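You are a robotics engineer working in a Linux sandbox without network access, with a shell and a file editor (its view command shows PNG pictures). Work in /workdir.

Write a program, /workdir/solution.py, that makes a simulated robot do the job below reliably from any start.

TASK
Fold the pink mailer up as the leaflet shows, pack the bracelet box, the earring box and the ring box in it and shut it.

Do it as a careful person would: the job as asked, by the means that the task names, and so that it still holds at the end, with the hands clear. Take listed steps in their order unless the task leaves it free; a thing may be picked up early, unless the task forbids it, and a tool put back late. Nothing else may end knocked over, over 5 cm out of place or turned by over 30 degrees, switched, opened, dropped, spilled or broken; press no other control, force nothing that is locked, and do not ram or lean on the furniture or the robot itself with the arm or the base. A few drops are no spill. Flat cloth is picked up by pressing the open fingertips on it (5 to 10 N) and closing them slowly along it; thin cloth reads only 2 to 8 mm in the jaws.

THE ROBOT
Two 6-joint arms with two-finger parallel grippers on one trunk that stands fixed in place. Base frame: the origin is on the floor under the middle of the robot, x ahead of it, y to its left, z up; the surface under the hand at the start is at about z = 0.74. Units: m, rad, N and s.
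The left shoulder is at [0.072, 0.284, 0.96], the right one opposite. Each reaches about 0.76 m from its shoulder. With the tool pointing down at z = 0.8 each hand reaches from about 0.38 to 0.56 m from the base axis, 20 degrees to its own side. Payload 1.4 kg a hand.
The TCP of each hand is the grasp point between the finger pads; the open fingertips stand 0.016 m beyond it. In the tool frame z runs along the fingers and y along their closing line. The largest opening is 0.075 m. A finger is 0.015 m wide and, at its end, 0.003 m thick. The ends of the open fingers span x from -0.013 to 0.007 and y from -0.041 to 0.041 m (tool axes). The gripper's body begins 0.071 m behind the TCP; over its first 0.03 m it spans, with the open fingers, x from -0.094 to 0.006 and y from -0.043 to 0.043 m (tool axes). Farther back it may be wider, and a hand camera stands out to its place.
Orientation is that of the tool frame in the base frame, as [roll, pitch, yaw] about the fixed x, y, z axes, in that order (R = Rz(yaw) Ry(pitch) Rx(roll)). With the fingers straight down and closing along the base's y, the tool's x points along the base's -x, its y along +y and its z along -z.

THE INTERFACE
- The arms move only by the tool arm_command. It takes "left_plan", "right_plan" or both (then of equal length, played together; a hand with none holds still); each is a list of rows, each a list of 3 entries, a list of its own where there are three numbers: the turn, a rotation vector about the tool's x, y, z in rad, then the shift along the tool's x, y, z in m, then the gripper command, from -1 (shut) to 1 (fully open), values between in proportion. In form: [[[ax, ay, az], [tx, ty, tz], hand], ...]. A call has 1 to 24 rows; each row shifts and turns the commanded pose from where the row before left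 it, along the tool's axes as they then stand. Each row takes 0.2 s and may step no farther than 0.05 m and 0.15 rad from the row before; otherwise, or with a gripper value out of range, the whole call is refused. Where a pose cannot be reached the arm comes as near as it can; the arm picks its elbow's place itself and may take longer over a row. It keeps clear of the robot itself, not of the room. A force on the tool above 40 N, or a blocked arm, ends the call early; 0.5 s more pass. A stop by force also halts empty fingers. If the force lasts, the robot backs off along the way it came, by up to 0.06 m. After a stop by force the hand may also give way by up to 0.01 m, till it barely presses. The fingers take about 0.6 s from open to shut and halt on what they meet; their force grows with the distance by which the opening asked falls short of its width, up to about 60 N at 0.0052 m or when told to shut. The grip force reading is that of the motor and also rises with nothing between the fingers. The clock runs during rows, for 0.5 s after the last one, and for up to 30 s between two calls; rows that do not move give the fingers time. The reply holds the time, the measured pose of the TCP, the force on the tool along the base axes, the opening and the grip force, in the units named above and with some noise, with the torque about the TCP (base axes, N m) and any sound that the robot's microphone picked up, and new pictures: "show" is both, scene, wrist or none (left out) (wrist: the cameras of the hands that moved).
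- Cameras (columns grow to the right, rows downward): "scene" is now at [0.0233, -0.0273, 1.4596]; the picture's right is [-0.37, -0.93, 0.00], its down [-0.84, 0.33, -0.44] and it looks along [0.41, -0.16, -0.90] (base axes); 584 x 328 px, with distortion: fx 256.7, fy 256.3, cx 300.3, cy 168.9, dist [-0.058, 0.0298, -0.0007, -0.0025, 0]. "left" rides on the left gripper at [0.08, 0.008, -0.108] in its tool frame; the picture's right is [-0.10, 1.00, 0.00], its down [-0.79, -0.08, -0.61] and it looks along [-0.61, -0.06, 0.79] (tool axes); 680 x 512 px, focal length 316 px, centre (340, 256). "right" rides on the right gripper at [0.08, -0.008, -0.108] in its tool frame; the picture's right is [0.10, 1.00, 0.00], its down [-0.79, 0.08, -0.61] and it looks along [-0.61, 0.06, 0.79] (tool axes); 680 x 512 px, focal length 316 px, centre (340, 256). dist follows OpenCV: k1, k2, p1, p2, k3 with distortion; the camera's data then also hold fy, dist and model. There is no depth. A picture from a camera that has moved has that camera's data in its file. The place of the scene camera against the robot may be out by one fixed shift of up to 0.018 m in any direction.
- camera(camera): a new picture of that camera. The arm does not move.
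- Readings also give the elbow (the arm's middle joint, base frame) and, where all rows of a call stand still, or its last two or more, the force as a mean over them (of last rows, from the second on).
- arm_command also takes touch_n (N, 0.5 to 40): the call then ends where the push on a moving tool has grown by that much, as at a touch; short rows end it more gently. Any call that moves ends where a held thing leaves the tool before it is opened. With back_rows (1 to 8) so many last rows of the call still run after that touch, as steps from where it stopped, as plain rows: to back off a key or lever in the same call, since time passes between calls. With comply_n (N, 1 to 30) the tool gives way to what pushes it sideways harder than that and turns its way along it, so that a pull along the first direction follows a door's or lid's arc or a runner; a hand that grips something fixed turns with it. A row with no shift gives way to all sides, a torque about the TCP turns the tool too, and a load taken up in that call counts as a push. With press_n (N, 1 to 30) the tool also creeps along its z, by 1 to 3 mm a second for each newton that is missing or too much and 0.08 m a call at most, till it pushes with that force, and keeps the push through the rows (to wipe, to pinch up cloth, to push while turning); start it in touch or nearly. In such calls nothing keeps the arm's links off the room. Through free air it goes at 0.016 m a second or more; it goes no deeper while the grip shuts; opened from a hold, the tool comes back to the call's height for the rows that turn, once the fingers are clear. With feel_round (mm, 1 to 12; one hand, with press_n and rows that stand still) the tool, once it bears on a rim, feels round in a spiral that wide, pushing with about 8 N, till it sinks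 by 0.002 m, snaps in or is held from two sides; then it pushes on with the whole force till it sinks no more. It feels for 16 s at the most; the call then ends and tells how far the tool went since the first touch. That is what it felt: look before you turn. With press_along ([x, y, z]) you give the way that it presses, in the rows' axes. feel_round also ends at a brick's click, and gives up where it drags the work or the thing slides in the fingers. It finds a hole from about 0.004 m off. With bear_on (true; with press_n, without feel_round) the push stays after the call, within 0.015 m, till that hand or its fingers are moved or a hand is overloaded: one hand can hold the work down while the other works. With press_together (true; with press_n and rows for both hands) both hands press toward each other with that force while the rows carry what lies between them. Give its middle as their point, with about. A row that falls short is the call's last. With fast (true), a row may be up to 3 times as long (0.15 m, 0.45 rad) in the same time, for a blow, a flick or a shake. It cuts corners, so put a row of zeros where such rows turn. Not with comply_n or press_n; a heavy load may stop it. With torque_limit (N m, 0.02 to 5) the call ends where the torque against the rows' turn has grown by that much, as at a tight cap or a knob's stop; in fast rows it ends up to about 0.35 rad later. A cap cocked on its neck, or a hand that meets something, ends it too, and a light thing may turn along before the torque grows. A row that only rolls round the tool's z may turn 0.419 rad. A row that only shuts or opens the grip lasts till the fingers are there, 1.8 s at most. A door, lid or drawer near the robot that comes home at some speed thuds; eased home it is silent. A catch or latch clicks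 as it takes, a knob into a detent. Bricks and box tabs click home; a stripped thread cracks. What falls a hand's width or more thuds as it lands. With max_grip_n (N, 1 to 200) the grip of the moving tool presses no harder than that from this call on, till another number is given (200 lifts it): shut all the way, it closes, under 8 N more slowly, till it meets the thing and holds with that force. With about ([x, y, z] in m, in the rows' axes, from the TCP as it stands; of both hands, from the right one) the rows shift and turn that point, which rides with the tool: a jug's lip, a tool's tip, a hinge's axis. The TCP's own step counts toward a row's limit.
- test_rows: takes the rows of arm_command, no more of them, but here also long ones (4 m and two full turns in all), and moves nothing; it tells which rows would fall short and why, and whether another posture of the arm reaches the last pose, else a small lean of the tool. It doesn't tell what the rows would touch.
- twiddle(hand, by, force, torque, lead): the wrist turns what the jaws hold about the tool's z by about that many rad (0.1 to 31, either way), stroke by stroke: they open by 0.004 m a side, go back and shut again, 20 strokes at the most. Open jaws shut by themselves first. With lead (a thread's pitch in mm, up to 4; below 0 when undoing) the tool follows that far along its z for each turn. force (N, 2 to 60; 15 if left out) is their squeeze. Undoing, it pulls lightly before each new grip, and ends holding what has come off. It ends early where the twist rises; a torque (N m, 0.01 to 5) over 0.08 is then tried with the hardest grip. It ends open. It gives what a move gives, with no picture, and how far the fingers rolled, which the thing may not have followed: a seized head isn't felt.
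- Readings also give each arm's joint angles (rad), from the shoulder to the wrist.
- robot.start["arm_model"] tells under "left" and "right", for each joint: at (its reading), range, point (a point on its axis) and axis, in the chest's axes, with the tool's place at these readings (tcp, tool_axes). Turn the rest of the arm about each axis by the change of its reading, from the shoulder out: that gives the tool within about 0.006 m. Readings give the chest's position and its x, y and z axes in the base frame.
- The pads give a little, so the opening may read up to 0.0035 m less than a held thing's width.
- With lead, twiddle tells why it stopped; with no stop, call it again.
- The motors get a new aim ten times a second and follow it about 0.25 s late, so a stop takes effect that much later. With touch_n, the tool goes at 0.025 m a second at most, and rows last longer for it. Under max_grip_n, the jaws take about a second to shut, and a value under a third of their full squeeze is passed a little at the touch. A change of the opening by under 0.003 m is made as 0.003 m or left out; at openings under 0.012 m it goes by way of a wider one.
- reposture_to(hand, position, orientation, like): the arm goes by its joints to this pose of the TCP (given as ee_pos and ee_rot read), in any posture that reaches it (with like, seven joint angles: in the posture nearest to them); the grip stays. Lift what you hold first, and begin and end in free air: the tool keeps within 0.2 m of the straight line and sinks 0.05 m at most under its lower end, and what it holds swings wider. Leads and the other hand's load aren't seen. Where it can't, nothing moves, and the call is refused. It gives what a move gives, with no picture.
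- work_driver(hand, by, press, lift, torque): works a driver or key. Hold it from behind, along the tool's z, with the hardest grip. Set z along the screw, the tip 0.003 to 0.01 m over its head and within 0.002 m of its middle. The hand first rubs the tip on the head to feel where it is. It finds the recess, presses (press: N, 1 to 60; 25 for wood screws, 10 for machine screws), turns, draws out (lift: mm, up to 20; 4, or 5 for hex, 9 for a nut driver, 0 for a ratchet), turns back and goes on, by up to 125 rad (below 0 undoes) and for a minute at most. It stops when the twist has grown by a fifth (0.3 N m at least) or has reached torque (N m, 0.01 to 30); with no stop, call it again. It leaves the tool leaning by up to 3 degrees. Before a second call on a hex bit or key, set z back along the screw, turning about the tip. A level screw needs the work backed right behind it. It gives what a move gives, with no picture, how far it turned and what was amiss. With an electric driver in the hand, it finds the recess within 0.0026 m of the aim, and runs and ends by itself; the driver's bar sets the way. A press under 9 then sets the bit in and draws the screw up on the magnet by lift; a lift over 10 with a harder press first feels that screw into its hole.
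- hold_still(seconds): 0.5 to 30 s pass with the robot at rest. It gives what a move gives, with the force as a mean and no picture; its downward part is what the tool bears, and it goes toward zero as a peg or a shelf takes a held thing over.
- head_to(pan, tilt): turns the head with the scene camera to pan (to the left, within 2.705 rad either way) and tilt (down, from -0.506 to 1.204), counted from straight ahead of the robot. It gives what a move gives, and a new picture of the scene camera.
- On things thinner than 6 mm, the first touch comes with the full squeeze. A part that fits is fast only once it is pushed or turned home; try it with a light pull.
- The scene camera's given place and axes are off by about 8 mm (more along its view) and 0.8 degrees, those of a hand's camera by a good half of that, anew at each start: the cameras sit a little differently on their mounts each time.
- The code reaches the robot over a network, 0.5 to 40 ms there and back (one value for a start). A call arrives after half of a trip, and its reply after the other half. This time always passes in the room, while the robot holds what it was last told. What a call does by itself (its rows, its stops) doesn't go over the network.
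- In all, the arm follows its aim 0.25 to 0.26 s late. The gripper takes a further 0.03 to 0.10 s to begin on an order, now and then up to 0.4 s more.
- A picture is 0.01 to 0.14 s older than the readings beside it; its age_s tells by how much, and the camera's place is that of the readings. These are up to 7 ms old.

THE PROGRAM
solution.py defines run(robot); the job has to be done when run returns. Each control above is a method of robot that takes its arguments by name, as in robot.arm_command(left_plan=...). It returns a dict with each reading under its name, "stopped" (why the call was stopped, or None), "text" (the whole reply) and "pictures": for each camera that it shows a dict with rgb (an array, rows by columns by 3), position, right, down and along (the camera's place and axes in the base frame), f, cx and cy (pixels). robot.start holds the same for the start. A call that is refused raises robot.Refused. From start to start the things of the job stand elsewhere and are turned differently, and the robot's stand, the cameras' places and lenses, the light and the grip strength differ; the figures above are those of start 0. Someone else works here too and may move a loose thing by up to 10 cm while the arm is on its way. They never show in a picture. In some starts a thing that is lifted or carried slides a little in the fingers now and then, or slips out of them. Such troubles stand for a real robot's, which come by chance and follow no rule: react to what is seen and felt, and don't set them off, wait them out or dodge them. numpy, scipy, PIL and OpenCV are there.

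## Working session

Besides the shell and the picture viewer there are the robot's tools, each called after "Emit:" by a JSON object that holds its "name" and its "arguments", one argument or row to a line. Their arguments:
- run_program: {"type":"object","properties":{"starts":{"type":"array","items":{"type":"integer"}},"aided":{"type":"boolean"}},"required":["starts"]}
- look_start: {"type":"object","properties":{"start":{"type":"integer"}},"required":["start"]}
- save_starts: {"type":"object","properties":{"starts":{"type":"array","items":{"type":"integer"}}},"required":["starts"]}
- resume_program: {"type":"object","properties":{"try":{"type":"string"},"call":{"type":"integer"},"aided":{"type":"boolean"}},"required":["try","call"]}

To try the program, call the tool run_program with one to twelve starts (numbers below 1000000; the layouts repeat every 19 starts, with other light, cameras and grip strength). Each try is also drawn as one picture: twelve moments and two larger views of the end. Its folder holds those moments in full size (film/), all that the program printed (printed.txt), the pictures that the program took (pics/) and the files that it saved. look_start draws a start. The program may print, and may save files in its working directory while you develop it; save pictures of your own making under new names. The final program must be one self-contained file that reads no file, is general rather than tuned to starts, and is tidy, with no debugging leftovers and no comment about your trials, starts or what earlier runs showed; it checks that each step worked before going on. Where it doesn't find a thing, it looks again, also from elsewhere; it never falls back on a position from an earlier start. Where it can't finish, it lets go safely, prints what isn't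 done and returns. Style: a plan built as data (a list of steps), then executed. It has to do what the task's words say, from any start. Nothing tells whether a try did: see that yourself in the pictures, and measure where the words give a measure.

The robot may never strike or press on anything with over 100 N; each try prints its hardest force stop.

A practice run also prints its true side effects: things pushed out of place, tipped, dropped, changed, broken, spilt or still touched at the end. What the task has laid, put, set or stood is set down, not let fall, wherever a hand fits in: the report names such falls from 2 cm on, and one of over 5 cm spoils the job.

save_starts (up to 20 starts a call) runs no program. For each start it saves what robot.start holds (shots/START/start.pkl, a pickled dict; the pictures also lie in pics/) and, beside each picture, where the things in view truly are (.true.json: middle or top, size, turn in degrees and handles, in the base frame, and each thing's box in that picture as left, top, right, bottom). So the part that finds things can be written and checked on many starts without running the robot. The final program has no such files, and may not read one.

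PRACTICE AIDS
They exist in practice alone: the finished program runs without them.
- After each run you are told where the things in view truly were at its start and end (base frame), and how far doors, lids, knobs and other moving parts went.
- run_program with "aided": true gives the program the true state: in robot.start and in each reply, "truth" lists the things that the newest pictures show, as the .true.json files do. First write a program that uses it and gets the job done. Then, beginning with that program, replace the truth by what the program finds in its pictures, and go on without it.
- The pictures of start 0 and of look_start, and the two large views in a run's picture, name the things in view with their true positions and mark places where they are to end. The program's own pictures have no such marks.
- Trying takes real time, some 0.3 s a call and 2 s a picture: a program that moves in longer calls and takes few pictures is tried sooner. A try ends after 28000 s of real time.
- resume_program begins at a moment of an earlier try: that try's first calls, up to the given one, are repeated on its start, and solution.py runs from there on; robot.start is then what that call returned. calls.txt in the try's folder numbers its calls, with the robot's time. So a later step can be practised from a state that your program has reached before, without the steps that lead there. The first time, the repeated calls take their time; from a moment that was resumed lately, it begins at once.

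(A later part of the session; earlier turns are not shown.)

```bash
cd /workdir; ls src dev; wc -l src/* dev/*.py; cat src/a_geometry.py src/b_vision.py
```

```text
dev:
ana.py
arm1.py
arm2.py
arm3.py
arm4.py
ba.py
ba2.py
col.py
col2.py
core.py
crop.py
devlib.py
dry.py
e1.py
e10.py
e11.py
e12.py
e13.py
e14.py
e15.py
e16.py
e17.py
e18.py
e19.py
e2.py
e20.py
e21.py
e22.py
e23.py
e24.py
e25.py
e26.py
e27.py
e28.py
e29.py
e3.py
e30.py
e31.py
e32.py
e33.py
e34.py
e35.py
e36.py
e37.py
e38.py
e39.py
e4.py
e5.py
e6.py
e7.py
e8.py
e9.py
f2
f3
f4
flt
folds.py
folds_old1.py
folds_old2.py
folds_old3.py
folds_old4.py
folds_old5.py
folds_old6.py
g1.py
g2.py
g3.py
g4.py
geo.py
geo1.py
handpic.py
keep.py
kin.py
l1.py
l10.py
l11.py
l12.py
l2.py
l3.py
l4.py
l5.py
l6.py
l7.py
l8.py
l9.py
lay.py
lib0.py
loc.py
mk.py
mk.sh
mont.py
panels.py
r1.py
reach.py
rect.py
sim.py
stiff.py
tip1.py
tops.py
tr.py
v1.py
v2.py
v3.py
v4.py
v5.py
vis0.py

src:
a_geometry.py
b_vision.py
c_rig.py
   111 src/a_geometry.py
   320 src/b_vision.py
   368 src/c_rig.py
    17 dev/ana.py
    14 dev/arm1.py
    29 dev/arm2.py
    10 dev/arm3.py
    28 dev/arm4.py
    22 dev/ba.py
    59 dev/ba2.py
    24 dev/col.py
    10 dev/col2.py
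   291 dev/core.py
    17 dev/crop.py
   224 dev/devlib.py
    39 dev/dry.py
    16 dev/e1.py
    12 dev/e10.py
    18 dev/e11.py
    20 dev/e12.py
     7 dev/e13.py
    19 dev/e14.py
     9 dev/e15.py
    13 dev/e16.py
    25 dev/e17.py
    13 dev/e18.py
     9 dev/e19.py
    15 dev/e2.py
     8 dev/e20.py
     9 dev/e21.py
     7 dev/e22.py
     8 dev/e23.py
     5 dev/e24.py
     3 dev/e25.py
     7 dev/e26.py
    13 dev/e27.py
     8 dev/e28.py
    14 dev/e29.py
    13 dev/e3.py
    11 dev/e30.py
    23 dev/e31.py
    14 dev/e32.py
     6 dev/e33.py
     6 dev/e34.py
     6 dev/e35.py
     9 dev/e36.py
     8 dev/e37.py
    10 dev/e38.py
     6 dev/e39.py
    13 dev/e4.py
    14 dev/e5.py
     8 dev/e6.py
    17 dev/e7.py
    20 dev/e8.py
    13 dev/e9.py
   211 dev/folds.py
   145 dev/folds_old1.py
   143 dev/folds_old2.py
   187 dev/folds_old3.py
   189 dev/folds_old4.py
   191 dev/folds_old5.py
   201 dev/folds_old6.py
    11 dev/g1.py
    15 dev/g2.py
    11 dev/g3.py
    13 dev/g4.py
    60 dev/geo.py
    24 dev/geo1.py
    21 dev/handpic.py
    24 dev/keep.py
    48 dev/kin.py
     3 dev/l1.py
     3 dev/l10.py
     6 dev/l11.py
     6 dev/l12.py
    23 dev/l2.py
     4 dev/l3.py
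     4 dev/l4.py
     5 dev/l5.py
     4 dev/l6.py
     4 dev/l7.py
     5 dev/l8.py
     7 dev/l9.py
    23 dev/lay.py
    62 dev/lib0.py
    16 dev/loc.py
    13 dev/mk.py
    16 dev/mont.py
    39 dev/panels.py
     5 dev/r1.py
    11 dev/reach.py
    19 dev/rect.py
   154 dev/sim.py
    21 dev/stiff.py
    21 dev/tip1.py
    14 dev/tops.py
     9 dev/tr.py
    20 dev/v1.py
    18 dev/v2.py
    21 dev/v3.py
    17 dev/v4.py
    42 dev/v5.py
    89 dev/vis0.py
  4236 total
"""Fold the pink mailer, pack the three jewellery boxes in it and shut it.

Lengths are in mm, angles in degrees and forces in N. In the mailer's frame x points
from the front wall to the lid, y to the left and z up from the table.
"""
import re
from collections import namedtuple
from functools import partial
from itertools import product, zip_longest

import cv2
import numpy as np
from scipy.optimize import least_squares
from scipy.spatial.transform import Rotation

TABLE = 740.0
CARD = 3.0
UP = np.array([0.0, 0.0, 1.0])
DOWN = np.diag([-1.0, 1.0, -1.0])
SIDES = {'left': 1, 'right': -1}


class Trouble(Exception):
    """A step could not be finished."""


# ---------------------------------------------------------------- geometry

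def vec(*values):
    return np.array(values, float)


def unit(v):
    return v / (np.linalg.norm(v, axis=-1, keepdims=True) + 1e-12)


def sin(degrees):
    return np.sin(np.radians(degrees))


def cos(degrees):
    return np.cos(np.radians(degrees))


def tan(degrees):
    return np.tan(np.radians(degrees))


def ramp(x, table):
    """The value at x of the broken line through a table {x: value}."""
    return float(np.interp(x, list(table), list(table.values())))


def series(first, last, step):
    """Evenly spaced values after first, up to last."""
    return np.linspace(first, last, max(1, round(abs(last - first) / step)) + 1)[1:]


def turn(axis, degrees):
    """Rotation matrix about a unit axis."""
    x, y, z = axis
    k = np.array([[0, -z, y], [z, 0, -x], [-y, x, 0]], float)
    return np.eye(3) + sin(degrees) * k + (1 - cos(degrees)) * k @ k


rx, ry, rz = (partial(turn, axis) for axis in np.eye(3))


def exp_rot(v):
    """Rotation matrix of a rotation vector."""
    return turn(unit(v), np.linalg.norm(v))


def log_rot(rot):
    """Rotation vector of a rotation matrix."""
    return np.degrees(Rotation.from_matrix(rot).as_rotvec())


class Pose:
    """A rigid frame: its origin and its axes."""

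    def __init__(self, at=(0, 0, 0), rot=np.eye(3)):
        self.at, self.rot = np.array(at, float), rot

    def __matmul__(self, other):
        if isinstance(other, Pose):
            return Pose(self.at + self.rot @ other.at, self.rot @ other.rot)
        return np.asarray(other, float) @ self.rot.T + self.at

    @property
    def yaw(self):
        return np.degrees(np.arctan2(self.rot[1, 0], self.rot[0, 0]))

    def inverse(self):
        return Pose(-self.rot.T @ self.at, self.rot.T)

    def nudged(self, change):
        return Pose(self.at + change[:3], exp_rot(change[3:]) @ self.rot)

    def change_to(self, other):
        return np.r_[other.at - self.at, log_rot(other.rot @ self.rot.T)]

    def near(self, other, distance, angle):
        change = self.change_to(other)
        return np.linalg.norm(change[:3]) <= distance and np.linalg.norm(change[3:]) <= angle


def on_table(x, y, yaw):
    return Pose((x, y, TABLE), rz(yaw))


# ---------------------------------------------------------------- pictures

ANY = (-9, -8, 8, 9)
COLOURS = {  # soft ranges of lightness, warmth and pinkness, counted from the table's
    'table': ((-1.0, -0.7, 8, 9), (-0.22, -0.12, 0.35, 0.5), (-0.25, -0.15, 0.12, 0.22)),
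    'mailer': (ANY, (-0.38, -0.22, 8, 9), (0.1, 0.36, 8, 9)),
    'bracelet box': ((-0.35, -0.15, 8, 9), (-0.42, -0.3, -0.14, -0.05), (-0.2, -0.1, 0.2, 0.3)),
    'earring box': (ANY, (-9, -8, -0.65, -0.3), (-9, -8, -0.4, -0.15)),
    'ring box': (ANY, (-9, -8, -0.3, -0.15), (0.2, 0.5, 8, 9))}
CELL = 2.5
MAP = np.moveaxis(np.mgrid[100:800:CELL, -640:640:CELL, TABLE:TABLE + 1], 0, -1)[:, :, 0]


def given_pose(picture):
    axes = np.c_[picture['right'], picture['down'], picture['along']]
    return Pose(1000 * np.array(picture['position']), Rotation.from_matrix(axes).as_matrix())


def sample(image, pixels):
    """An image's values at a two-dimensional array of pixels; NaN outside it."""
    pixels = np.clip(pixels, -9, 9999).astype(np.float32)
    return cv2.remap(image, pixels[..., 0], pixels[..., 1], cv2.INTER_LINEAR, borderValue=np.nan)


class View:
    """A picture, the pose of its camera and how far that pose may be off (mm, degrees)."""

    def __init__(self, picture, pose, doubt):
        self.pose, self.doubt = pose, np.repeat(doubt, 3)
        self.focal = vec(picture['f'], picture.get('fy', picture['f']))
        self.centre = vec(picture['cx'], picture['cy']) - 0.5
        self.dist = np.array(picture.get('dist', np.zeros(5)), float)
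        blurred = cv2.GaussianBlur(np.asarray(picture['rgb'], np.float32), (0, 0), 0.6)
        red, green, blue = cv2.split(np.log(blurred + 6))
        tones = (red + green + blue) / 3, red - blue, red + blue - 2 * green
        spots = self.project(MAP[64:200:3, 76:436:3])
        light, warm, pink = samples = np.array([sample(tone, spots) for tone in tones])
        wood = (light > 4.2) & (warm > 0.1) & (pink < 0.1)
        table = np.median(samples[:, wood], 1) if wood.sum() > 30 else (5.0, 0.35, -0.09)
        self.tones = [tone - np.float32(level) for tone, level in zip(tones, table)]
        self.likeness = {}

    def like(self, name):
        """How much each pixel has the colour of a thing, from 0 to 1."""
        if name not in self.likeness:
            parts = [np.interp(tone, span, (0, 1, 1, 0)) for tone, span in zip(self.tones, COLOURS[name])]
            self.likeness[name] = np.prod(parts, 0).astype(np.float32)
        return self.likeness[name]

    def project(self, points, pose=None):
        pose = pose or self.pose
        seen = (points - pose.at) @ pose.rot
        x, y = np.moveaxis(seen[..., :2] / np.maximum(seen[..., 2:], 1.0), -1, 0)
        k1, k2, p1, p2, k3 = self.dist
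        r = np.minimum(x * x + y * y, 3.0)
        s = 1 + k1 * r + k2 * r ** 2 + k3 * r ** 3
        return self.centre + self.focal * np.stack([x * s + 2 * p1 * x * y + p2 * (r + 2 * x * x),
                                                    y * s + 2 * p2 * x * y + p1 * (r + 2 * y * y)], -1)

    def from_above(self, image, height=0.0):
        """An image of this view laid out on the map, at a height above the table."""
        return np.nan_to_num(sample(image, self.project(MAP + height * UP)))

    def pixels(self, length, at):
        """How many pixels a length at some place spans."""
        return max(2, round(length * self.focal[0] / np.linalg.norm(at - self.pose.at)))

    def fingertips(self, expected):
        """The pixels of the two fingertips, which are dark and point up the picture."""
        tips = []
        for u, v in expected.astype(int) - 30:
            patch = cv2.resize(np.exp(self.tones[0][v:v + 60, u:u + 60]), None, fx=4, fy=4,
                               interpolation=cv2.INTER_CUBIC)
            dark = patch < np.percentile(patch, (3, 65)).mean()
            _, labels, stats, _ = cv2.connectedComponentsWithStats(dark.astype(np.uint8))
            rows, columns = np.nonzero(labels == 1 + stats[1:, cv2.CC_STAT_AREA].argmax())
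            tips.append((u + (columns[rows < rows.min() + 10].mean() + 0.5) / 4 - 0.5, v + rows.min() / 4 - 0.5))
        return np.array(tips)


# ---------------------------------------------------------------- things made of panels

Panel = namedtuple('Panel', 'parent crease way outline')
Edges = namedtuple('Edges', 'points pixels normals owners open spans')


def sheet(x0, x1, y0, y1):
    return [(x0, y0), (x1, y0), (x1, y1), (x0, y1)]


def mirrored(half):
    return half + [(x, -y) for x, y in half[::-1]]


def mailer_panels():
    """Each panel's parent, a point of its crease, the way it points and its outline, all when flat."""
    ear = [(59.3, 89.8), (114.7, 89.8), (112.7, 117), (99, 141.5), (62, 141.5), (59.3, 138.5)]
    wing = [(120, 81.7), (219.7, 81.7), (201.6, 133.3), (165.8, 133.2), (153.6, 126.1), (140.4, 116.5),
            (129.3, 105.7), (122.2, 94.4)]
    tuck = [(227.4, 77), (261.3, 77), (270.6, 73.6), (277.1, 67.7), (281.1, 58.6)]
    inner = [(53.7, 161), (50.7, 218.8), (40, 218.8), (39, 221.5), (19, 221.5), (18, 218.8)]
    panels = {'base': Panel(None, (0, 0), (1, 0), sheet(-56.6, 56.6, -93.3, 93.3)),
              'front wall': Panel('base', (-56.6, 0), (-1, 0), sheet(-116.8, -56.6, -89.8, 89.8)),
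              'back wall': Panel('base', (56.6, 0), (1, 0), sheet(56.6, 117.5, -89.8, 89.8)),
              'lid': Panel('back wall', (117.5, 0), (1, 0), sheet(117.5, 227.4, -81.7, 81.7)),
              'tuck flap': Panel('lid', (227.4, 0), (1, 0), mirrored(tuck))}
    for side, s in SIDES.items():
        for name, parent, (x0, y0), outline in (
                ('front ear', 'front wall', (-87, 89.8), [(-x, y) for x, y in ear]),
                ('back ear', 'back wall', (87, 89.8), ear),
                ('lid wing', 'lid', (170, 81.7), wing),
                ('outer wall', 'base', (0, 93.3), sheet(-57.4, 57.4, 93.3, 154.3)),
                ('wall top', f'{side} outer wall', (0, 154.3), sheet(-53.7, 53.7, 154.3, 161)),
                ('inner wall', f'{side} wall top', (0, 161), inner + [(-x, y) for x, y in inner[::-1]])):
            panels[f'{side} {name}'] = Panel(parent, (x0, s * y0), (0, s), [(x, s * y) for x, y in outline])
    return panels


def box_panels(length, width, height):
    x, y = length / 2, width / 2
    return {'top': Panel(None, (0, 0), (1, 0), sheet(-x, x, -y, y)),
            'far': Panel('top', (x, 0), (1, 0), sheet(x, x + height, -y, y)),
            'near': Panel('top', (-x, 0), (-1, 0), sheet(-x - height, -x, -y, y)),
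            'left': Panel('top', (0, y), (0, 1), sheet(-x, x, y, y + height)),
            'right': Panel('top', (0, -y), (0, -1), sheet(-x, x, -y - height, -y))}


class Thing:
    """Flat panels joined by creases: where they lie, how they are folded, and how to see both."""

    RASTER = 320

    def __init__(self, name, panels, level, thickness, angle=0.0):
        self.name, self.panels, self.level, self.thickness = name, panels, level, thickness
        self.names = list(panels)
        self.pose, self.angles = None, dict.fromkeys(self.names[1:], angle)
        self.labels = np.full((2 * self.RASTER, 2 * self.RASTER), -1, np.int16)
        self.carries = np.eye(len(panels), dtype=bool)
        rim = []
        for index, panel in enumerate(panels.values()):
            outline = np.array(panel.outline, float)
            cv2.fillPoly(self.labels, [np.rint(outline + self.RASTER).astype(np.int32)], index)
            if panel.parent:
                self.carries[:, index] |= self.carries[:, self.names.index(panel.parent)]
            for a, b in zip(outline, np.roll(outline, -1, 0)):
                normal = unit(b - a)[::-1] * (1, -1)
                normal *= np.sign(normal @ (a - outline.mean(0)))
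                count = round(np.linalg.norm(b - a) / 5)
                rim += [(*(a + (b - a) * (i + 0.5) / count), level, *normal, 0, index) for i in range(count)]
        rim = np.array(rim)
        self.rim, self.outward, self.owners = rim[:, :3], rim[:, 3:6], rim[:, 6].astype(int)

    def hinge(self, name):
        """A point of a panel's crease and the crease's axis, when flat."""
        (x, y), (dx, dy) = self.panels[name].crease, self.panels[name].way
        return vec(x, y, self.level), vec(dy, -dx, 0)

    def unfold(self, angles, pose=Pose()):
        """Each panel's pose for these crease angles."""
        poses = {}
        for name, panel in self.panels.items():
            point, axis = self.hinge(name)
            rot = turn(axis, angles.get(name, 0.0))
            poses[name] = poses.get(panel.parent, pose) @ Pose(point - rot @ point, rot)
        return poses

    def outlines(self, pose):
        return [frame @ [(x, y, self.level) for x, y in self.panels[name].outline]
                for name, frame in self.unfold(self.angles, pose).items()]

    def search(self, view, least, radius=900, yaws=None):
        """Put the thing where its silhouette best covers its colour, if it fits better than least there."""
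        own, small = view.like(self.name), self.name != 'mailer'
        ground = np.maximum(view.like('table'), small * view.like('mailer'))
        centre, eye, fits = self.pose.at if self.pose else vec(380, 0, TABLE), view.pose.at, []
        half = 36 if small else 150
        window = tuple(slice(max(0, int(middle - radius / CELL) - half), int(middle + radius / CELL) + half)
                       for middle in (centre - MAP[0, 0])[:2] / CELL)
        image, places = view.from_above(own - ground * (1 - own), self.level)[window], MAP[window]
        allowed = (np.linalg.norm(places - centre, axis=2) <= radius) & (places[..., 0] < 640)
        for yaw in np.arange(-90, 90, 6) if yaws is None else self.pose.yaw + yaws:
            inside = np.zeros((2 * half + 1, 2 * half + 1), np.uint8)
            for corners in self.outlines(Pose(centre, rz(yaw))):
                shadow = eye + (corners - eye) * (eye[2] - TABLE - self.level) / (eye[2] - corners[:, 2:])
                cv2.fillPoly(inside, [np.rint((shadow - centre)[:, 1::-1] / CELL + half).astype(np.int32)], 1)
            ring = cv2.dilate(inside, np.ones((11, 11))) - inside
            within, around = (cv2.filter2D(image, -1, np.float32(mask / (mask.sum() + 1)),
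                                           borderType=cv2.BORDER_CONSTANT) for mask in (inside, ring))
            fit = np.maximum(within, 0) * np.maximum(-around if small else 1 - around / 4, 0) * allowed
            fits.append((fit.max(), *places.reshape(-1, 3)[fit.argmax()][:2], yaw))
        fit, *place = max(fits)
        if fit > least:
            self.pose = on_table(*place)
        return fit > least

    def edges(self, view, frames):
        """The points of the panels' rims that should show as edges in a view."""
        rots, origins = np.array([f.rot for f in frames]), np.array([f.at for f in frames])
        eyes = ((view.pose.at - origins)[:, None] @ rots)[:, 0]
        faces = self.level + np.sign(eyes[:, 2] - self.level) * self.thickness / 2

        def placed(points):
            return (rots[self.owners] @ points[..., None])[..., 0] + origins[self.owners]

        def first_hit(points):
            rays = (points - view.pose.at) @ rots
            depths = (faces - eyes[:, 2])[:, None] / (rays[..., 2] + 1e-9)
            hits = eyes[:, None, :2] + depths[..., None] * rays[..., :2]
            cells = np.clip(np.rint(hits) + self.RASTER, 0, 2 * self.RASTER - 1).astype(int)
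            met = (self.labels[cells[..., 1], cells[..., 0]] == np.arange(len(frames))[:, None]) & (depths > 0)
            return np.where(met.any(0), np.where(met, depths, np.inf).argmin(0), -1)

        rim = np.c_[self.rim[:, :2], faces[self.owners]]
        points, inner = placed(rim), placed(rim - 2 * self.outward)
        behind, axes = first_hit(placed(rim + 6 * self.outward)), rots[:, :, 2]
        shown = ((first_hit(inner) == self.owners)
                 & (np.abs((unit(points - view.pose.at) * axes[self.owners]).sum(1)) > 0.15)
                 & ((behind < 0) | (np.abs((axes[behind] * axes[self.owners]).sum(1)) < 0.8)))
        pixels = view.project(points)
        along = view.project(placed(rim + np.cross(self.outward, UP))) - pixels
        normals = unit(along[:, ::-1] * (1, -1))
        normals *= np.sign(((pixels - view.project(inner)) * normals).sum(1))[:, None]
        spans = np.minimum(1, np.linalg.norm(along, axis=1))
        return Edges(*(values[shown] for values in (points, pixels, normals, self.owners, behind < 0, spans)))

    def contrast(self, view, edges, reach):
        """How strong an edge shows at each offset within reach, and whether the place is in sight."""
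        spots = edges.pixels[:, None] + np.arange(-reach - 6, reach + 7)[:, None] * edges.normals[:, None]
        own, table, light = (sample(image, spots) for image in (view.like(self.name), view.like('table'), view.tones[0]))

        def mean(values, first, last):
            return np.mean([values[:, 6 + j:7 + j + 2 * reach] for j in range(first, last + 1)], 0)

        inside = mean(own, -4, -2)
        fall = (mean(own, -2, -1) - mean(own, 1, 2)) * np.clip(2 * (inside - mean(own, 4, 6)), 0, 1) / 0.6
        shade = np.abs(mean(light, -2, -1) - mean(light, 1, 2)) * inside / 0.2
        covered = (mean(light, 4, 6) < -0.9) & (mean(own, 4, 6) < 0.5)
        strength = np.where(edges.open[:, None], fall, shade) * ~covered
        return np.nan_to_num(strength), np.maximum(inside, mean(table, -4, -2))[:, reach] > 0.5

    def agreement(self, views, below=None, slack=2.5):
        """How many edge points, of all panels or of those that a crease carries, show and how many don't."""
        frames, shown, missing = list(self.unfold(self.angles, self.pose).values()), 0.0, 0.0
        for view in views:
            edges = self.edges(view, frames)
            if len(edges.points):
                strength, in_sight = self.contrast(view, edges, view.pixels(slack, self.pose.at))
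                weights = edges.spans * in_sight * self.carries[self.names.index(below) if below else 0][edges.owners]
                match = np.clip(strength.max(1), 0, 1)
                shown, missing = shown + weights @ match, missing + weights @ (1 - match)
        return shown, missing

    def scan(self, views, name):
        """Set one crease to the angle at which the edges of the panels that it carries show best."""
        guess, scores = self.angles[name], []
        angles = [guess, *range(-24, 125, 4)]
        for self.angles[name] in angles:
            scores.append(np.subtract(*self.agreement(views, name, slack=4)) - 0.03 * abs(self.angles[name] - guess))
        self.angles[name] = angles[np.argmax(scores)]

    def settle(self, views):
        """Shift and turn the thing a little to where its edges show best."""
        start, scores = self.pose, []
        shifts = list(product(range(-12, 13, 3), range(-12, 13, 3), [0], [0], [0], (-8, 0, 8)))
        for shift in shifts:
            self.pose = start.nudged(vec(*shift))
            scores.append(np.subtract(*self.agreement(views, slack=1.5)))
        self.pose = start.nudged(vec(*shifts[np.argmax(scores)]))

    def refine(self, views, reaches, doubts=None, place_doubt=(20, 20, 8)):
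        """Fit the place, the creases in doubt and the views' poses to the edges; gives the covariance."""
        doubts = doubts or {}
        spreads = np.r_[place_doubt, list(doubts.values()), np.ravel([view.doubt for view in views])]
        first_view, total = 3 + len(doubts), np.zeros(len(spreads))
        for reach in reaches:
            frames = self.unfold(self.angles, self.pose)
            rows = [np.zeros((0, len(spreads) + 3))]
            for number, view in enumerate(views):
                edges, span = self.edges(view, list(frames.values())), view.pixels(reach, self.pose.at) + 1
                points = edges.points
                if not len(points):
                    continue
                found, offsets = strongest(self.contrast(view, edges, span)[0])
                pull = np.stack([((view.project(points + step) - edges.pixels) * edges.normals).sum(1)
                                 for step in np.eye(3)], 1)
                slope = np.zeros((len(points), len(spreads)))
                slope[:, :3] = np.c_[pull[:, :2], np.radians(np.cross(points - self.pose.at, pull)[:, 2])]
                for column, name in enumerate(doubts, 3):
                    point, axis = self.hinge(name)
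                    swing = np.cross(points - frames[name] @ point, pull) @ frames[name].rot @ axis
                    slope[:, column] = np.radians(swing) * self.carries[self.names.index(name)][edges.owners]
                column = first_view + 6 * number
                slope[:, column:column + 6] = -np.c_[pull, np.radians(np.cross(points - view.pose.at, pull))]
                trust = np.where(edges.open, 1.0, 0.3) * edges.spans
                rows.append(np.c_[offsets, trust, np.full(len(points), max(0.7, span / 4)), slope][found])
            rows = np.concatenate(rows)
            (gaps, trust, noise), slope, step = rows[:, :3].T, rows[:, 3:], np.zeros(len(spreads))
            for loose in (4, 2, 1, 1, 1):
                weights = trust / ((loose * noise) ** 2 + (gaps - slope @ step) ** 2)
                covariance = np.linalg.inv(slope.T * weights @ slope + np.diag(spreads ** -2.0))
                step = covariance @ (slope.T @ (weights * gaps) - total / spreads ** 2)
            total += step
            self.pose = self.pose.nudged(vec(*step[:2], 0, 0, 0, step[2]))
            for name, change in zip(doubts, step[3:]):
                self.angles[name] += change
            for view, change in zip(views, step[first_view:].reshape(-1, 6)):
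                view.pose = view.pose.nudged(change)
        return covariance


def strongest(strength):
    """For each row of edge strengths: whether it has a peak, and the peak's offset from the middle."""
    reach, rows = strength.shape[1] // 2, np.arange(len(strength))
    offsets = np.arange(-reach, reach + 1)
    best = (strength / (1 + (offsets / reach) ** 2 / 2)).argmax(1)
    a, b, c = (strength[rows, np.clip(best, 1, 2 * reach - 1) + j] for j in (-1, 0, 1))
    fraction = np.clip(0.5 * (a - c) / np.minimum(a - 2 * b + c, -1e-6), -0.7, 0.7)
    return (b > 0.4) & (np.abs(offsets[best]) < reach), offsets[best] + fraction
```

```bash
cd /workdir; cat src/c_rig.py
```

```text
# ---------------------------------------------------------------- the arms

TIP = vec(0, 0, 16)
PALM = vec(6, 0, -62)
WIDE = 75.0
WAIT = None
BASE = on_table(0, 0, 0)

# A point of the tool (tip) is to be at a place, with these tool axes, this opening and this push.
# None for the place, the axes or the opening keeps what is.
Spot = namedtuple('Spot', 'at rot tip opening push', defaults=(None, None, TIP, 0.0, (0, 0, 0)))
Sight = namedtuple('Sight', 'view read joints width covariance tips')


def finger(side, opening):
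    """The end of one finger in the tool frame."""
    return vec(0, side * opening / 2, 16)


def fingertips(width):
    """The corners of the two fingertips that the hand's camera sees, in the tool frame."""
    return np.array([(6.1, side * (width / 2 + 1.65), 15.5) for side in (1, -1)])


def attitude(rot):
    """Tool axes as a lean (about x and y) from pointing down, and a heading."""
    axis = np.cross(-UP, rot[:, 2])
    lean = unit(axis) * np.degrees(np.arctan2(np.linalg.norm(axis), -rot[2, 2]))
    x, y, _ = exp_rot(-lean) @ rot[:, 0]
    return vec(*lean[:2], np.degrees(np.arctan2(-y, -x)))


def from_attitude(values):
    return exp_rot(vec(*values[:2], 0)) @ rz(values[2]) @ DOWN


class Arm:
    """One arm: its kinematics, the errors of its readings, and what it was last told."""

    JOINTS = [0, 1, 3, 4, 5, 6]
    MASSES = vec(0, 1.2, 1.0, 0.45, 0.4, 0.7)
    SAG = vec(0, 0.04, 0.11, 0.53, 0.25, -0.6)
    STIFFNESS = vec(100, 250, 100, 20, 17, 10)
    SPREAD = vec(0.8, 0.7, 0.4, 4, 4, 4, 25, 25, 10, 4, 4, 5, 0.4, 0.4, 0.3)

    def __init__(self, side, start):
        model = start['arm_model'][side]
        chest = Pose(1000 * np.array(start['chest position']), np.array(start['chest axes'], float).T)
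        self.side, self.sign = side, SIDES[side]
        self.zero = np.degrees(model['at'])[self.JOINTS]
        self.limits = np.degrees(model['range'])[self.JOINTS]
        self.points = chest @ (1000 * np.array(model['point'])[self.JOINTS])
        self.axes = unit(np.array(model['axis'])[self.JOINTS] @ chest.rot.T)
        tool_axes = Rotation.from_matrix(np.array(model['tool_axes']).T).as_matrix()
        self.tool = chest @ Pose(1000 * np.array(model['tcp']), tool_axes)
        self.errors = np.zeros(15)  # of six joints, the base's place, and the camera's mount
        self.take(start)
        self.told, self.opening, self.aim, self.adrift = self.read, WIDE, None, False
        self.mount = self.read.inverse() @ given_pose(start['pictures'][side])

    def take(self, reply):
        rot = Rotation.from_euler('xyz', reply[self.side + '_ee_rot']).as_matrix()
        self.read = Pose(1000 * np.array(reply[self.side + '_ee_pos']), rot)
        self.joints = np.degrees(reply[self.side + '_joint angles'])[self.JOINTS]
        self.width = 1000 * reply[self.side + '_width']
        self.force = np.array(reply[self.side + '_wrist_force'])

    def hand(self, camera, toward, tilt):
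        """Tool axes with the camera to one quarter, leaning toward another (90: outward, 180: to the robot)."""
        return turn(rz(self.sign * toward)[:, 1], tilt) @ rz(self.sign * camera - 180) @ DOWN

    def chain(self, joints):
        """The tool's pose by the book, with each joint's point and axis."""
        frame, points, axes = Pose(), [], []
        for point, axis, angle in zip(self.points, self.axes, joints - self.zero):
            points.append(frame @ point)
            axes.append(frame.rot @ axis)
            rot = turn(axis, angle)
            frame = frame @ Pose(point - rot @ point, rot)
        return frame @ self.tool, np.array(points), np.array(axes)

    def corrected(self, read, joints, errors=None):
        """Where the tool truly is when it reads so."""
        errors = self.errors if errors is None else errors
        book, points, axes = self.chain(joints)
        centres = np.r_[(points[:4] + points[1:5]) / 2, [points[5], book @ (-40, 0, -100)]]
        weights = np.cumsum(self.MASSES[::-1])[::-1]
        moments = np.cumsum((self.MASSES[:, None] * centres)[::-1], 0)[::-1] - weights[:, None] * points
        torques = -9.81e-3 * (moments[:, 1] * axes[:, 0] - moments[:, 0] * axes[:, 1])
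        bent = self.chain(joints + errors[:6] + self.SAG * torques)[0]
        return Pose(read.at + bent.at - book.at + errors[6:9], bent.rot @ book.rot.T @ read.rot)

    @property
    def pose(self):
        return self.corrected(self.read, self.joints)

    @property
    def camera(self):
        return self.pose @ self.mount.nudged(self.errors[9:])

    def solve(self, goal, joints):
        """Joint readings that truly put the tool at goal, and the distance left."""
        for _ in range(40):
            book, points, axes = self.chain(joints)
            gap = self.corrected(book, joints).change_to(goal) * (1, 1, 1, 3, 3, 3)
            if np.linalg.norm(gap) < 0.05:
                break
            slope = np.r_[np.radians(np.cross(axes, book.at - points)).T, 3 * axes.T]
            step = slope.T @ np.linalg.solve(slope @ slope.T + 0.01 * np.eye(6), gap)
            joints = np.clip(joints + step * min(1, 20 / np.abs(step).max()), *self.limits.T)
        return joints, np.linalg.norm(gap)

    def comfort(self, spot, frame):
        """How far the joints stay from their ends and the hand from the robot's body at a spot."""
        rot = frame.rot @ spot.rot
        goal = Pose(frame @ spot.at - rot @ spot.tip, rot)
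        joints, gap = self.solve(goal, self.joints)
        corners = goal @ [(109, 0, -118), (6, 47, -62), (6, -47, -62), (-94, 47, -62), (-94, -47, -62)]
        room = np.maximum(corners[:, 0] - (156, 184, 184, 184, 184), corners[:, 2] - (866, 890, 890, 890, 890))
        return min(*(joints - self.limits[:, 0]), *(self.limits[:, 1] - joints), *room) - gap

    def levers(self, joints, point):
        """How a point on the tool moves with each joint, in m per rad."""
        _, points, axes = self.chain(joints)
        return np.cross(axes, (point - points) / 1000)

    def calibrate(self, sights):
        """Fit the errors of the readings to where the camera was seen to be, and where it saw the fingertips."""
        def misfit(errors):
            gaps, mount = [errors / self.SPREAD], self.mount.nudged(errors[9:])
            for sight in sights:
                gap = sight.view.pose.change_to(self.corrected(sight.read, sight.joints, errors) @ mount)
                noise = np.linalg.cholesky(sight.covariance + np.diag(np.repeat((0.8, 0.03), 3)))
                gaps.append(np.linalg.solve(noise, gap))
                gaps.append(1.5 * (sight.view.project(fingertips(sight.width), mount) - sight.tips).ravel())
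            return np.concatenate(gaps)

        self.errors = least_squares(misfit, self.errors, loss='soft_l1', f_scale=2.0, x_scale=self.SPREAD,
                                    max_nfev=20).x
        self.aim = None


# ---------------------------------------------------------------- the robot and what it knows

BOXES = {'bracelet box': (90, 45, 18), 'earring box': (55, 40, 18), 'ring box': (40, 40, 20)}
VANTAGES = ((250, 380, 220), (300, 130, 210), (360, 300, 200))
SURELY_THERE = {'mailer': 0.45, 'bracelet box': 0.25, 'earring box': 0.2, 'ring box': 0.2}


class Rig:
    """Moves the hands, takes pictures, and keeps track of the mailer and the boxes."""

    def __init__(self, robot):
        self.robot = robot
        self.left, self.right = self.arms = [Arm(side, robot.start) for side in SIDES]
        self.mailer = Thing('mailer', mailer_panels(), CARD / 2, CARD)
        self.boxes = {name: Thing(name, box_panels(*size), size[2], 0, -90.0) for name, size in BOXES.items()}
        self.scene_mount = Pose()
        self.bare_table = None
        self.table_front = None
        self.loose = set()  # the creases that may have changed
        self.attempt = 0

    def other(self, arm):
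        return self.right if arm is self.left else self.left

    def call(self, name, **arguments):
        try:
            reply = getattr(self.robot, name)(**arguments)
        except self.robot.Refused as reason:
            raise Trouble(f'a move was refused: {reason}')
        for arm in self.arms:
            arm.take(reply)
        return reply

    # ------------------------------------------------------------ moving

    def interpolate(self, ways, frame, step, twist):
        """Rows of (pose to command, opening) for each arm's way of spots, and where each arm then aims."""
        rows = {arm: [(arm.told, arm.opening)] for arm in ways}
        aims = {arm: arm.aim or (arm.corrected(arm.told, arm.joints), np.zeros(3)) for arm in ways}
        joints = {arm: arm.joints for arm in ways}
        for spots in zip_longest(*ways.values()):
            legs, count = {}, 1
            for arm, spot in zip(ways, spots):
                if spot is not WAIT:
                    pose, push = aims[arm]
                    first = np.r_[pose @ spot.tip, attitude(pose.rot), push]
                    last = np.r_[first[:3] if spot.at is None else frame @ spot.at,
                                 first[3:6] if spot.rot is None else attitude(frame.rot @ spot.rot),
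                                 frame.rot @ spot.push]
                    far, angle, force = np.linalg.norm((last - first).reshape(3, 3), axis=1)
                    far += np.radians(angle) * np.linalg.norm(spot.tip)
                    count = max(count, int(np.ceil(max(far / step, angle / twist, force / 6) - 1e-3)))
                    legs[arm] = spot, np.linspace(first, last, 2)
            for arm in ways:
                if arm not in legs:
                    rows[arm] += rows[arm][-1:] * count
                    continue
                spot, ends = legs[arm]
                opening = rows[arm][-1][1] if spot.opening is None else spot.opening
                for point, lean, push in np.linspace(*ends, count + 1)[1:].reshape(-1, 3, 3):
                    rot = from_attitude(lean)
                    aims[arm] = Pose(point - rot @ spot.tip, rot), push
                    joints[arm], gap = arm.solve(aims[arm][0], joints[arm])
                    if gap > 25:
                        raise Trouble(f'the {arm.side} hand cannot reach')
                    give = np.degrees(arm.levers(joints[arm], point) @ push / arm.STIFFNESS)
                    rows[arm].append((arm.chain(joints[arm] + give)[0], opening))
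        return within_limits(rows), aims

    def move(self, ways, frame=None, step=30, twist=7, show=None, carrying=False, **options):
        """Take the hands along their ways, which are given in the mailer's frame unless another is named."""
        rows, aims = self.interpolate(ways, frame or self.mailer.pose, step, twist)
        done, count = 0, len(rows[next(iter(ways))])
        for _ in range(50):
            arguments = dict(options, show=show) if show and done + 24 >= count else dict(options)
            for arm in ways:
                arguments[arm.side + '_plan'] = plan = []
                poses = [(arm.told, None)] + rows[arm][done:done + 24]
                for (before, _), (pose, opening) in zip(poses, poses[1:]):
                    change = before.inverse() @ pose
                    plan.append([np.radians(log_rot(change.rot)).tolist(), (change.at / 1000).tolist(),
                                 float(np.clip(2 * opening / WIDE - 1, -1, 1))])
            reply = self.call('arm_command', **arguments)
            for arm in ways:
                arm.told, arm.opening = rows[arm][min(done + 24, count) - 1]
            stop = reply['stopped'] or ('out of reach' in reply['text'] and 'a hand fell short of its way')
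            if stop:
                for arm in self.arms if reply['stopped'] else ways:
                    arm.told, arm.aim, arm.adrift = arm.read, None, True
                flap_left = re.search(r'in row (\d+).*held thing left', stop)
                if carrying or not flap_left:
                    raise Trouble(stop)
                done = min(count - 1, done + int(flap_left.group(1)) - 1)
                rows = {arm: rows[arm][done:] for arm in ways}
                rows = within_limits({arm: [(arm.told, arm.opening)] + rows[arm] for arm in ways})
                done, count = 0, len(rows[next(iter(ways))])
            elif done + 24 < count:
                done += 24
            else:
                for arm in ways:
                    arm.aim = aims[arm]
                return reply
        raise Trouble('a move kept stopping')

    def go(self, arm, *way, **options):
        return self.move({arm: way}, **options)

    def dwell(self):
        """Give a crease time to set."""
        self.call('hold_still', seconds=9)

    def resync(self, arm):
        """After a stop or a press the commanded pose isn't known exactly: set it anew."""
        arm.told, arm.aim, arm.adrift = arm.read, None, False
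        self.call('reposture_to', hand=arm.side, position=(arm.told.at / 1000).tolist(),
                  orientation=Rotation.from_matrix(arm.told.rot).as_euler('xyz').tolist(),
                  like=np.insert(np.radians(arm.joints), 2, 0).tolist())

    def bear(self, arm, force, rows):
        """Press down from touch, and keep pressing while the other hand works."""
        levers = arm.levers(arm.joints, arm.pose @ TIP)
        way = unit(unit(levers.T @ (levers @ -UP / arm.STIFFNESS)) - UP)
        arm.adrift = True
        self.go(arm, *[WAIT] * rows, press_n=float(-force * way[2]), press_along=(arm.told.rot.T @ way).tolist(),
                bear_on=True)

    def let_go(self):
        """Release whatever the hands hold and draw them back."""
        for arm in self.arms * 2:
            tip, back = arm.pose @ TIP, -arm.pose.rot[:, 2]
            opening = min(WIDE, arm.width + 14) if arm.width > 1.5 else 0
            try:
                if arm.adrift or tip[2] < TABLE + 110 or abs(back[2]) < 0.5:
                    self.go(arm, Spot(opening=opening), WAIT, Spot(tip + 70 * back + 8 * UP, opening=opening),
                            frame=Pose(), step=15, max_grip_n=200)
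                    self.resync(arm)
            except Trouble as trouble:
                print(f'While letting go: {trouble}')

    def stand_by(self, *arms, show=None):
        """Bring hands to their places beside the mailer, from where their cameras see it."""
        x, y, _ = self.mailer.pose.at
        frame = on_table(np.clip(x, 320, 420), np.clip(y, -60, 60), np.clip(self.mailer.pose.yaw, -12, 12))
        reply = self.move({arm: [Spot((-10, arm.sign * 200, 130), opening=None),
                                 Spot((-10, arm.sign * 215, 150), arm.hand(180, 90, 25)), WAIT] for arm in arms},
                          frame, step=40, show=show)
        for arm in arms:
            if arm.adrift:
                self.resync(arm)
        return reply

    # ------------------------------------------------------------ looking

    def views(self, reply):
        """The reply's pictures as views, the scene camera's first."""
        pictures, views = reply['pictures'], []
        if 'scene' in pictures:
            views.append(View(pictures['scene'], given_pose(pictures['scene']) @ self.scene_mount, (1.0, 0.1)))
        for arm in self.arms:
            if arm.side in pictures:
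                pose = arm.camera @ (arm.read @ arm.mount).inverse() @ given_pose(pictures[arm.side])
                views.append(View(pictures[arm.side], pose, (1.5, 0.3)))
        return views

    def look_from(self, x, y, z):
        ways = {arm: [Spot((x, arm.sign * y, z), DOWN, opening=WIDE), WAIT] for arm in self.arms}
        return self.views(self.move(ways, BASE, step=40, show='both'))

    def find(self, thing):
        """Search the whole table for a thing, from one place after another."""
        for vantage in VANTAGES * 2:
            for view in self.look_from(*vantage):
                if thing.search(view, SURELY_THERE[thing.name]):
                    return view
        raise Trouble(f'the {thing.name} is not to be seen')

    def survey(self, expected=None):
        """See where the mailer and the boxes are and how the creases stand; some were just worked on."""
        self.loose |= set(expected or ())
        for again in (False, True, True):
            if again:
                self.find(self.mailer)
            views = self.views(self.stand_by(*self.arms, show='both'))
            if self.track(views, expected or {}):
                for box in self.boxes.values():
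                    if box.pose and box.search(views[0], SURELY_THERE[box.name], 130):
                        box.refine(views[:1], (8, 4, 3))
                return views
        raise Trouble('the mailer cannot be made out')

    def track(self, views, expected):
        """Fit the mailer to the views, taking it to be folded as expected, as before, or anyhow."""
        mailer, fits = self.mailer, []
        start, before, cameras = mailer.pose, mailer.angles, [view.pose for view in views]
        doubts = {name: 8 if name in expected else 3 for name in mailer.angles if name in self.loose}
        for guess, unsure in ((expected, expected), ({}, expected), (expected, doubts)):
            mailer.pose, mailer.angles = start, {**before, **guess}
            for view, pose in zip(views, cameras):
                view.pose = pose
            mailer.search(views[0], 0, 160, np.arange(-30, 31, 5))
            mailer.refine(views, (14, 10, 7), doubts)
            for name in unsure:
                mailer.scan(views, name)
            mailer.refine(views, (7, 5, 3, 2), doubts)
            shown, missing = mailer.agreement(views)
            fits.append((shown - missing, shown / (shown + missing + 20), mailer.pose, mailer.angles))
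            _, share, pose, angles = max(fits, key=lambda fit: fit[0])
            if share > 0.75 and (len(fits) > 1 or not expected):
                break
        mailer.pose, mailer.angles = pose, angles
        return share > 0.6


def within_limits(rows):
    """Each arm's rows after its first, with more put in wherever one would step too far."""
    result = {arm: [] for arm in rows}
    for index in range(1, len(next(iter(rows.values())))):
        changes = {arm: way[index - 1][0].change_to(way[index][0]) for arm, way in rows.items()}
        sizes = np.linalg.norm(np.reshape(list(changes.values()), (-1, 2, 3)), axis=2)
        parts = max(1, int(np.ceil((sizes / (49, 8.5)).max())))
        for arm, way in rows.items():
            result[arm] += [(way[index - 1][0].nudged(changes[arm] * part / parts), way[index][1])
                            for part in range(1, parts + 1)]
    return result
```

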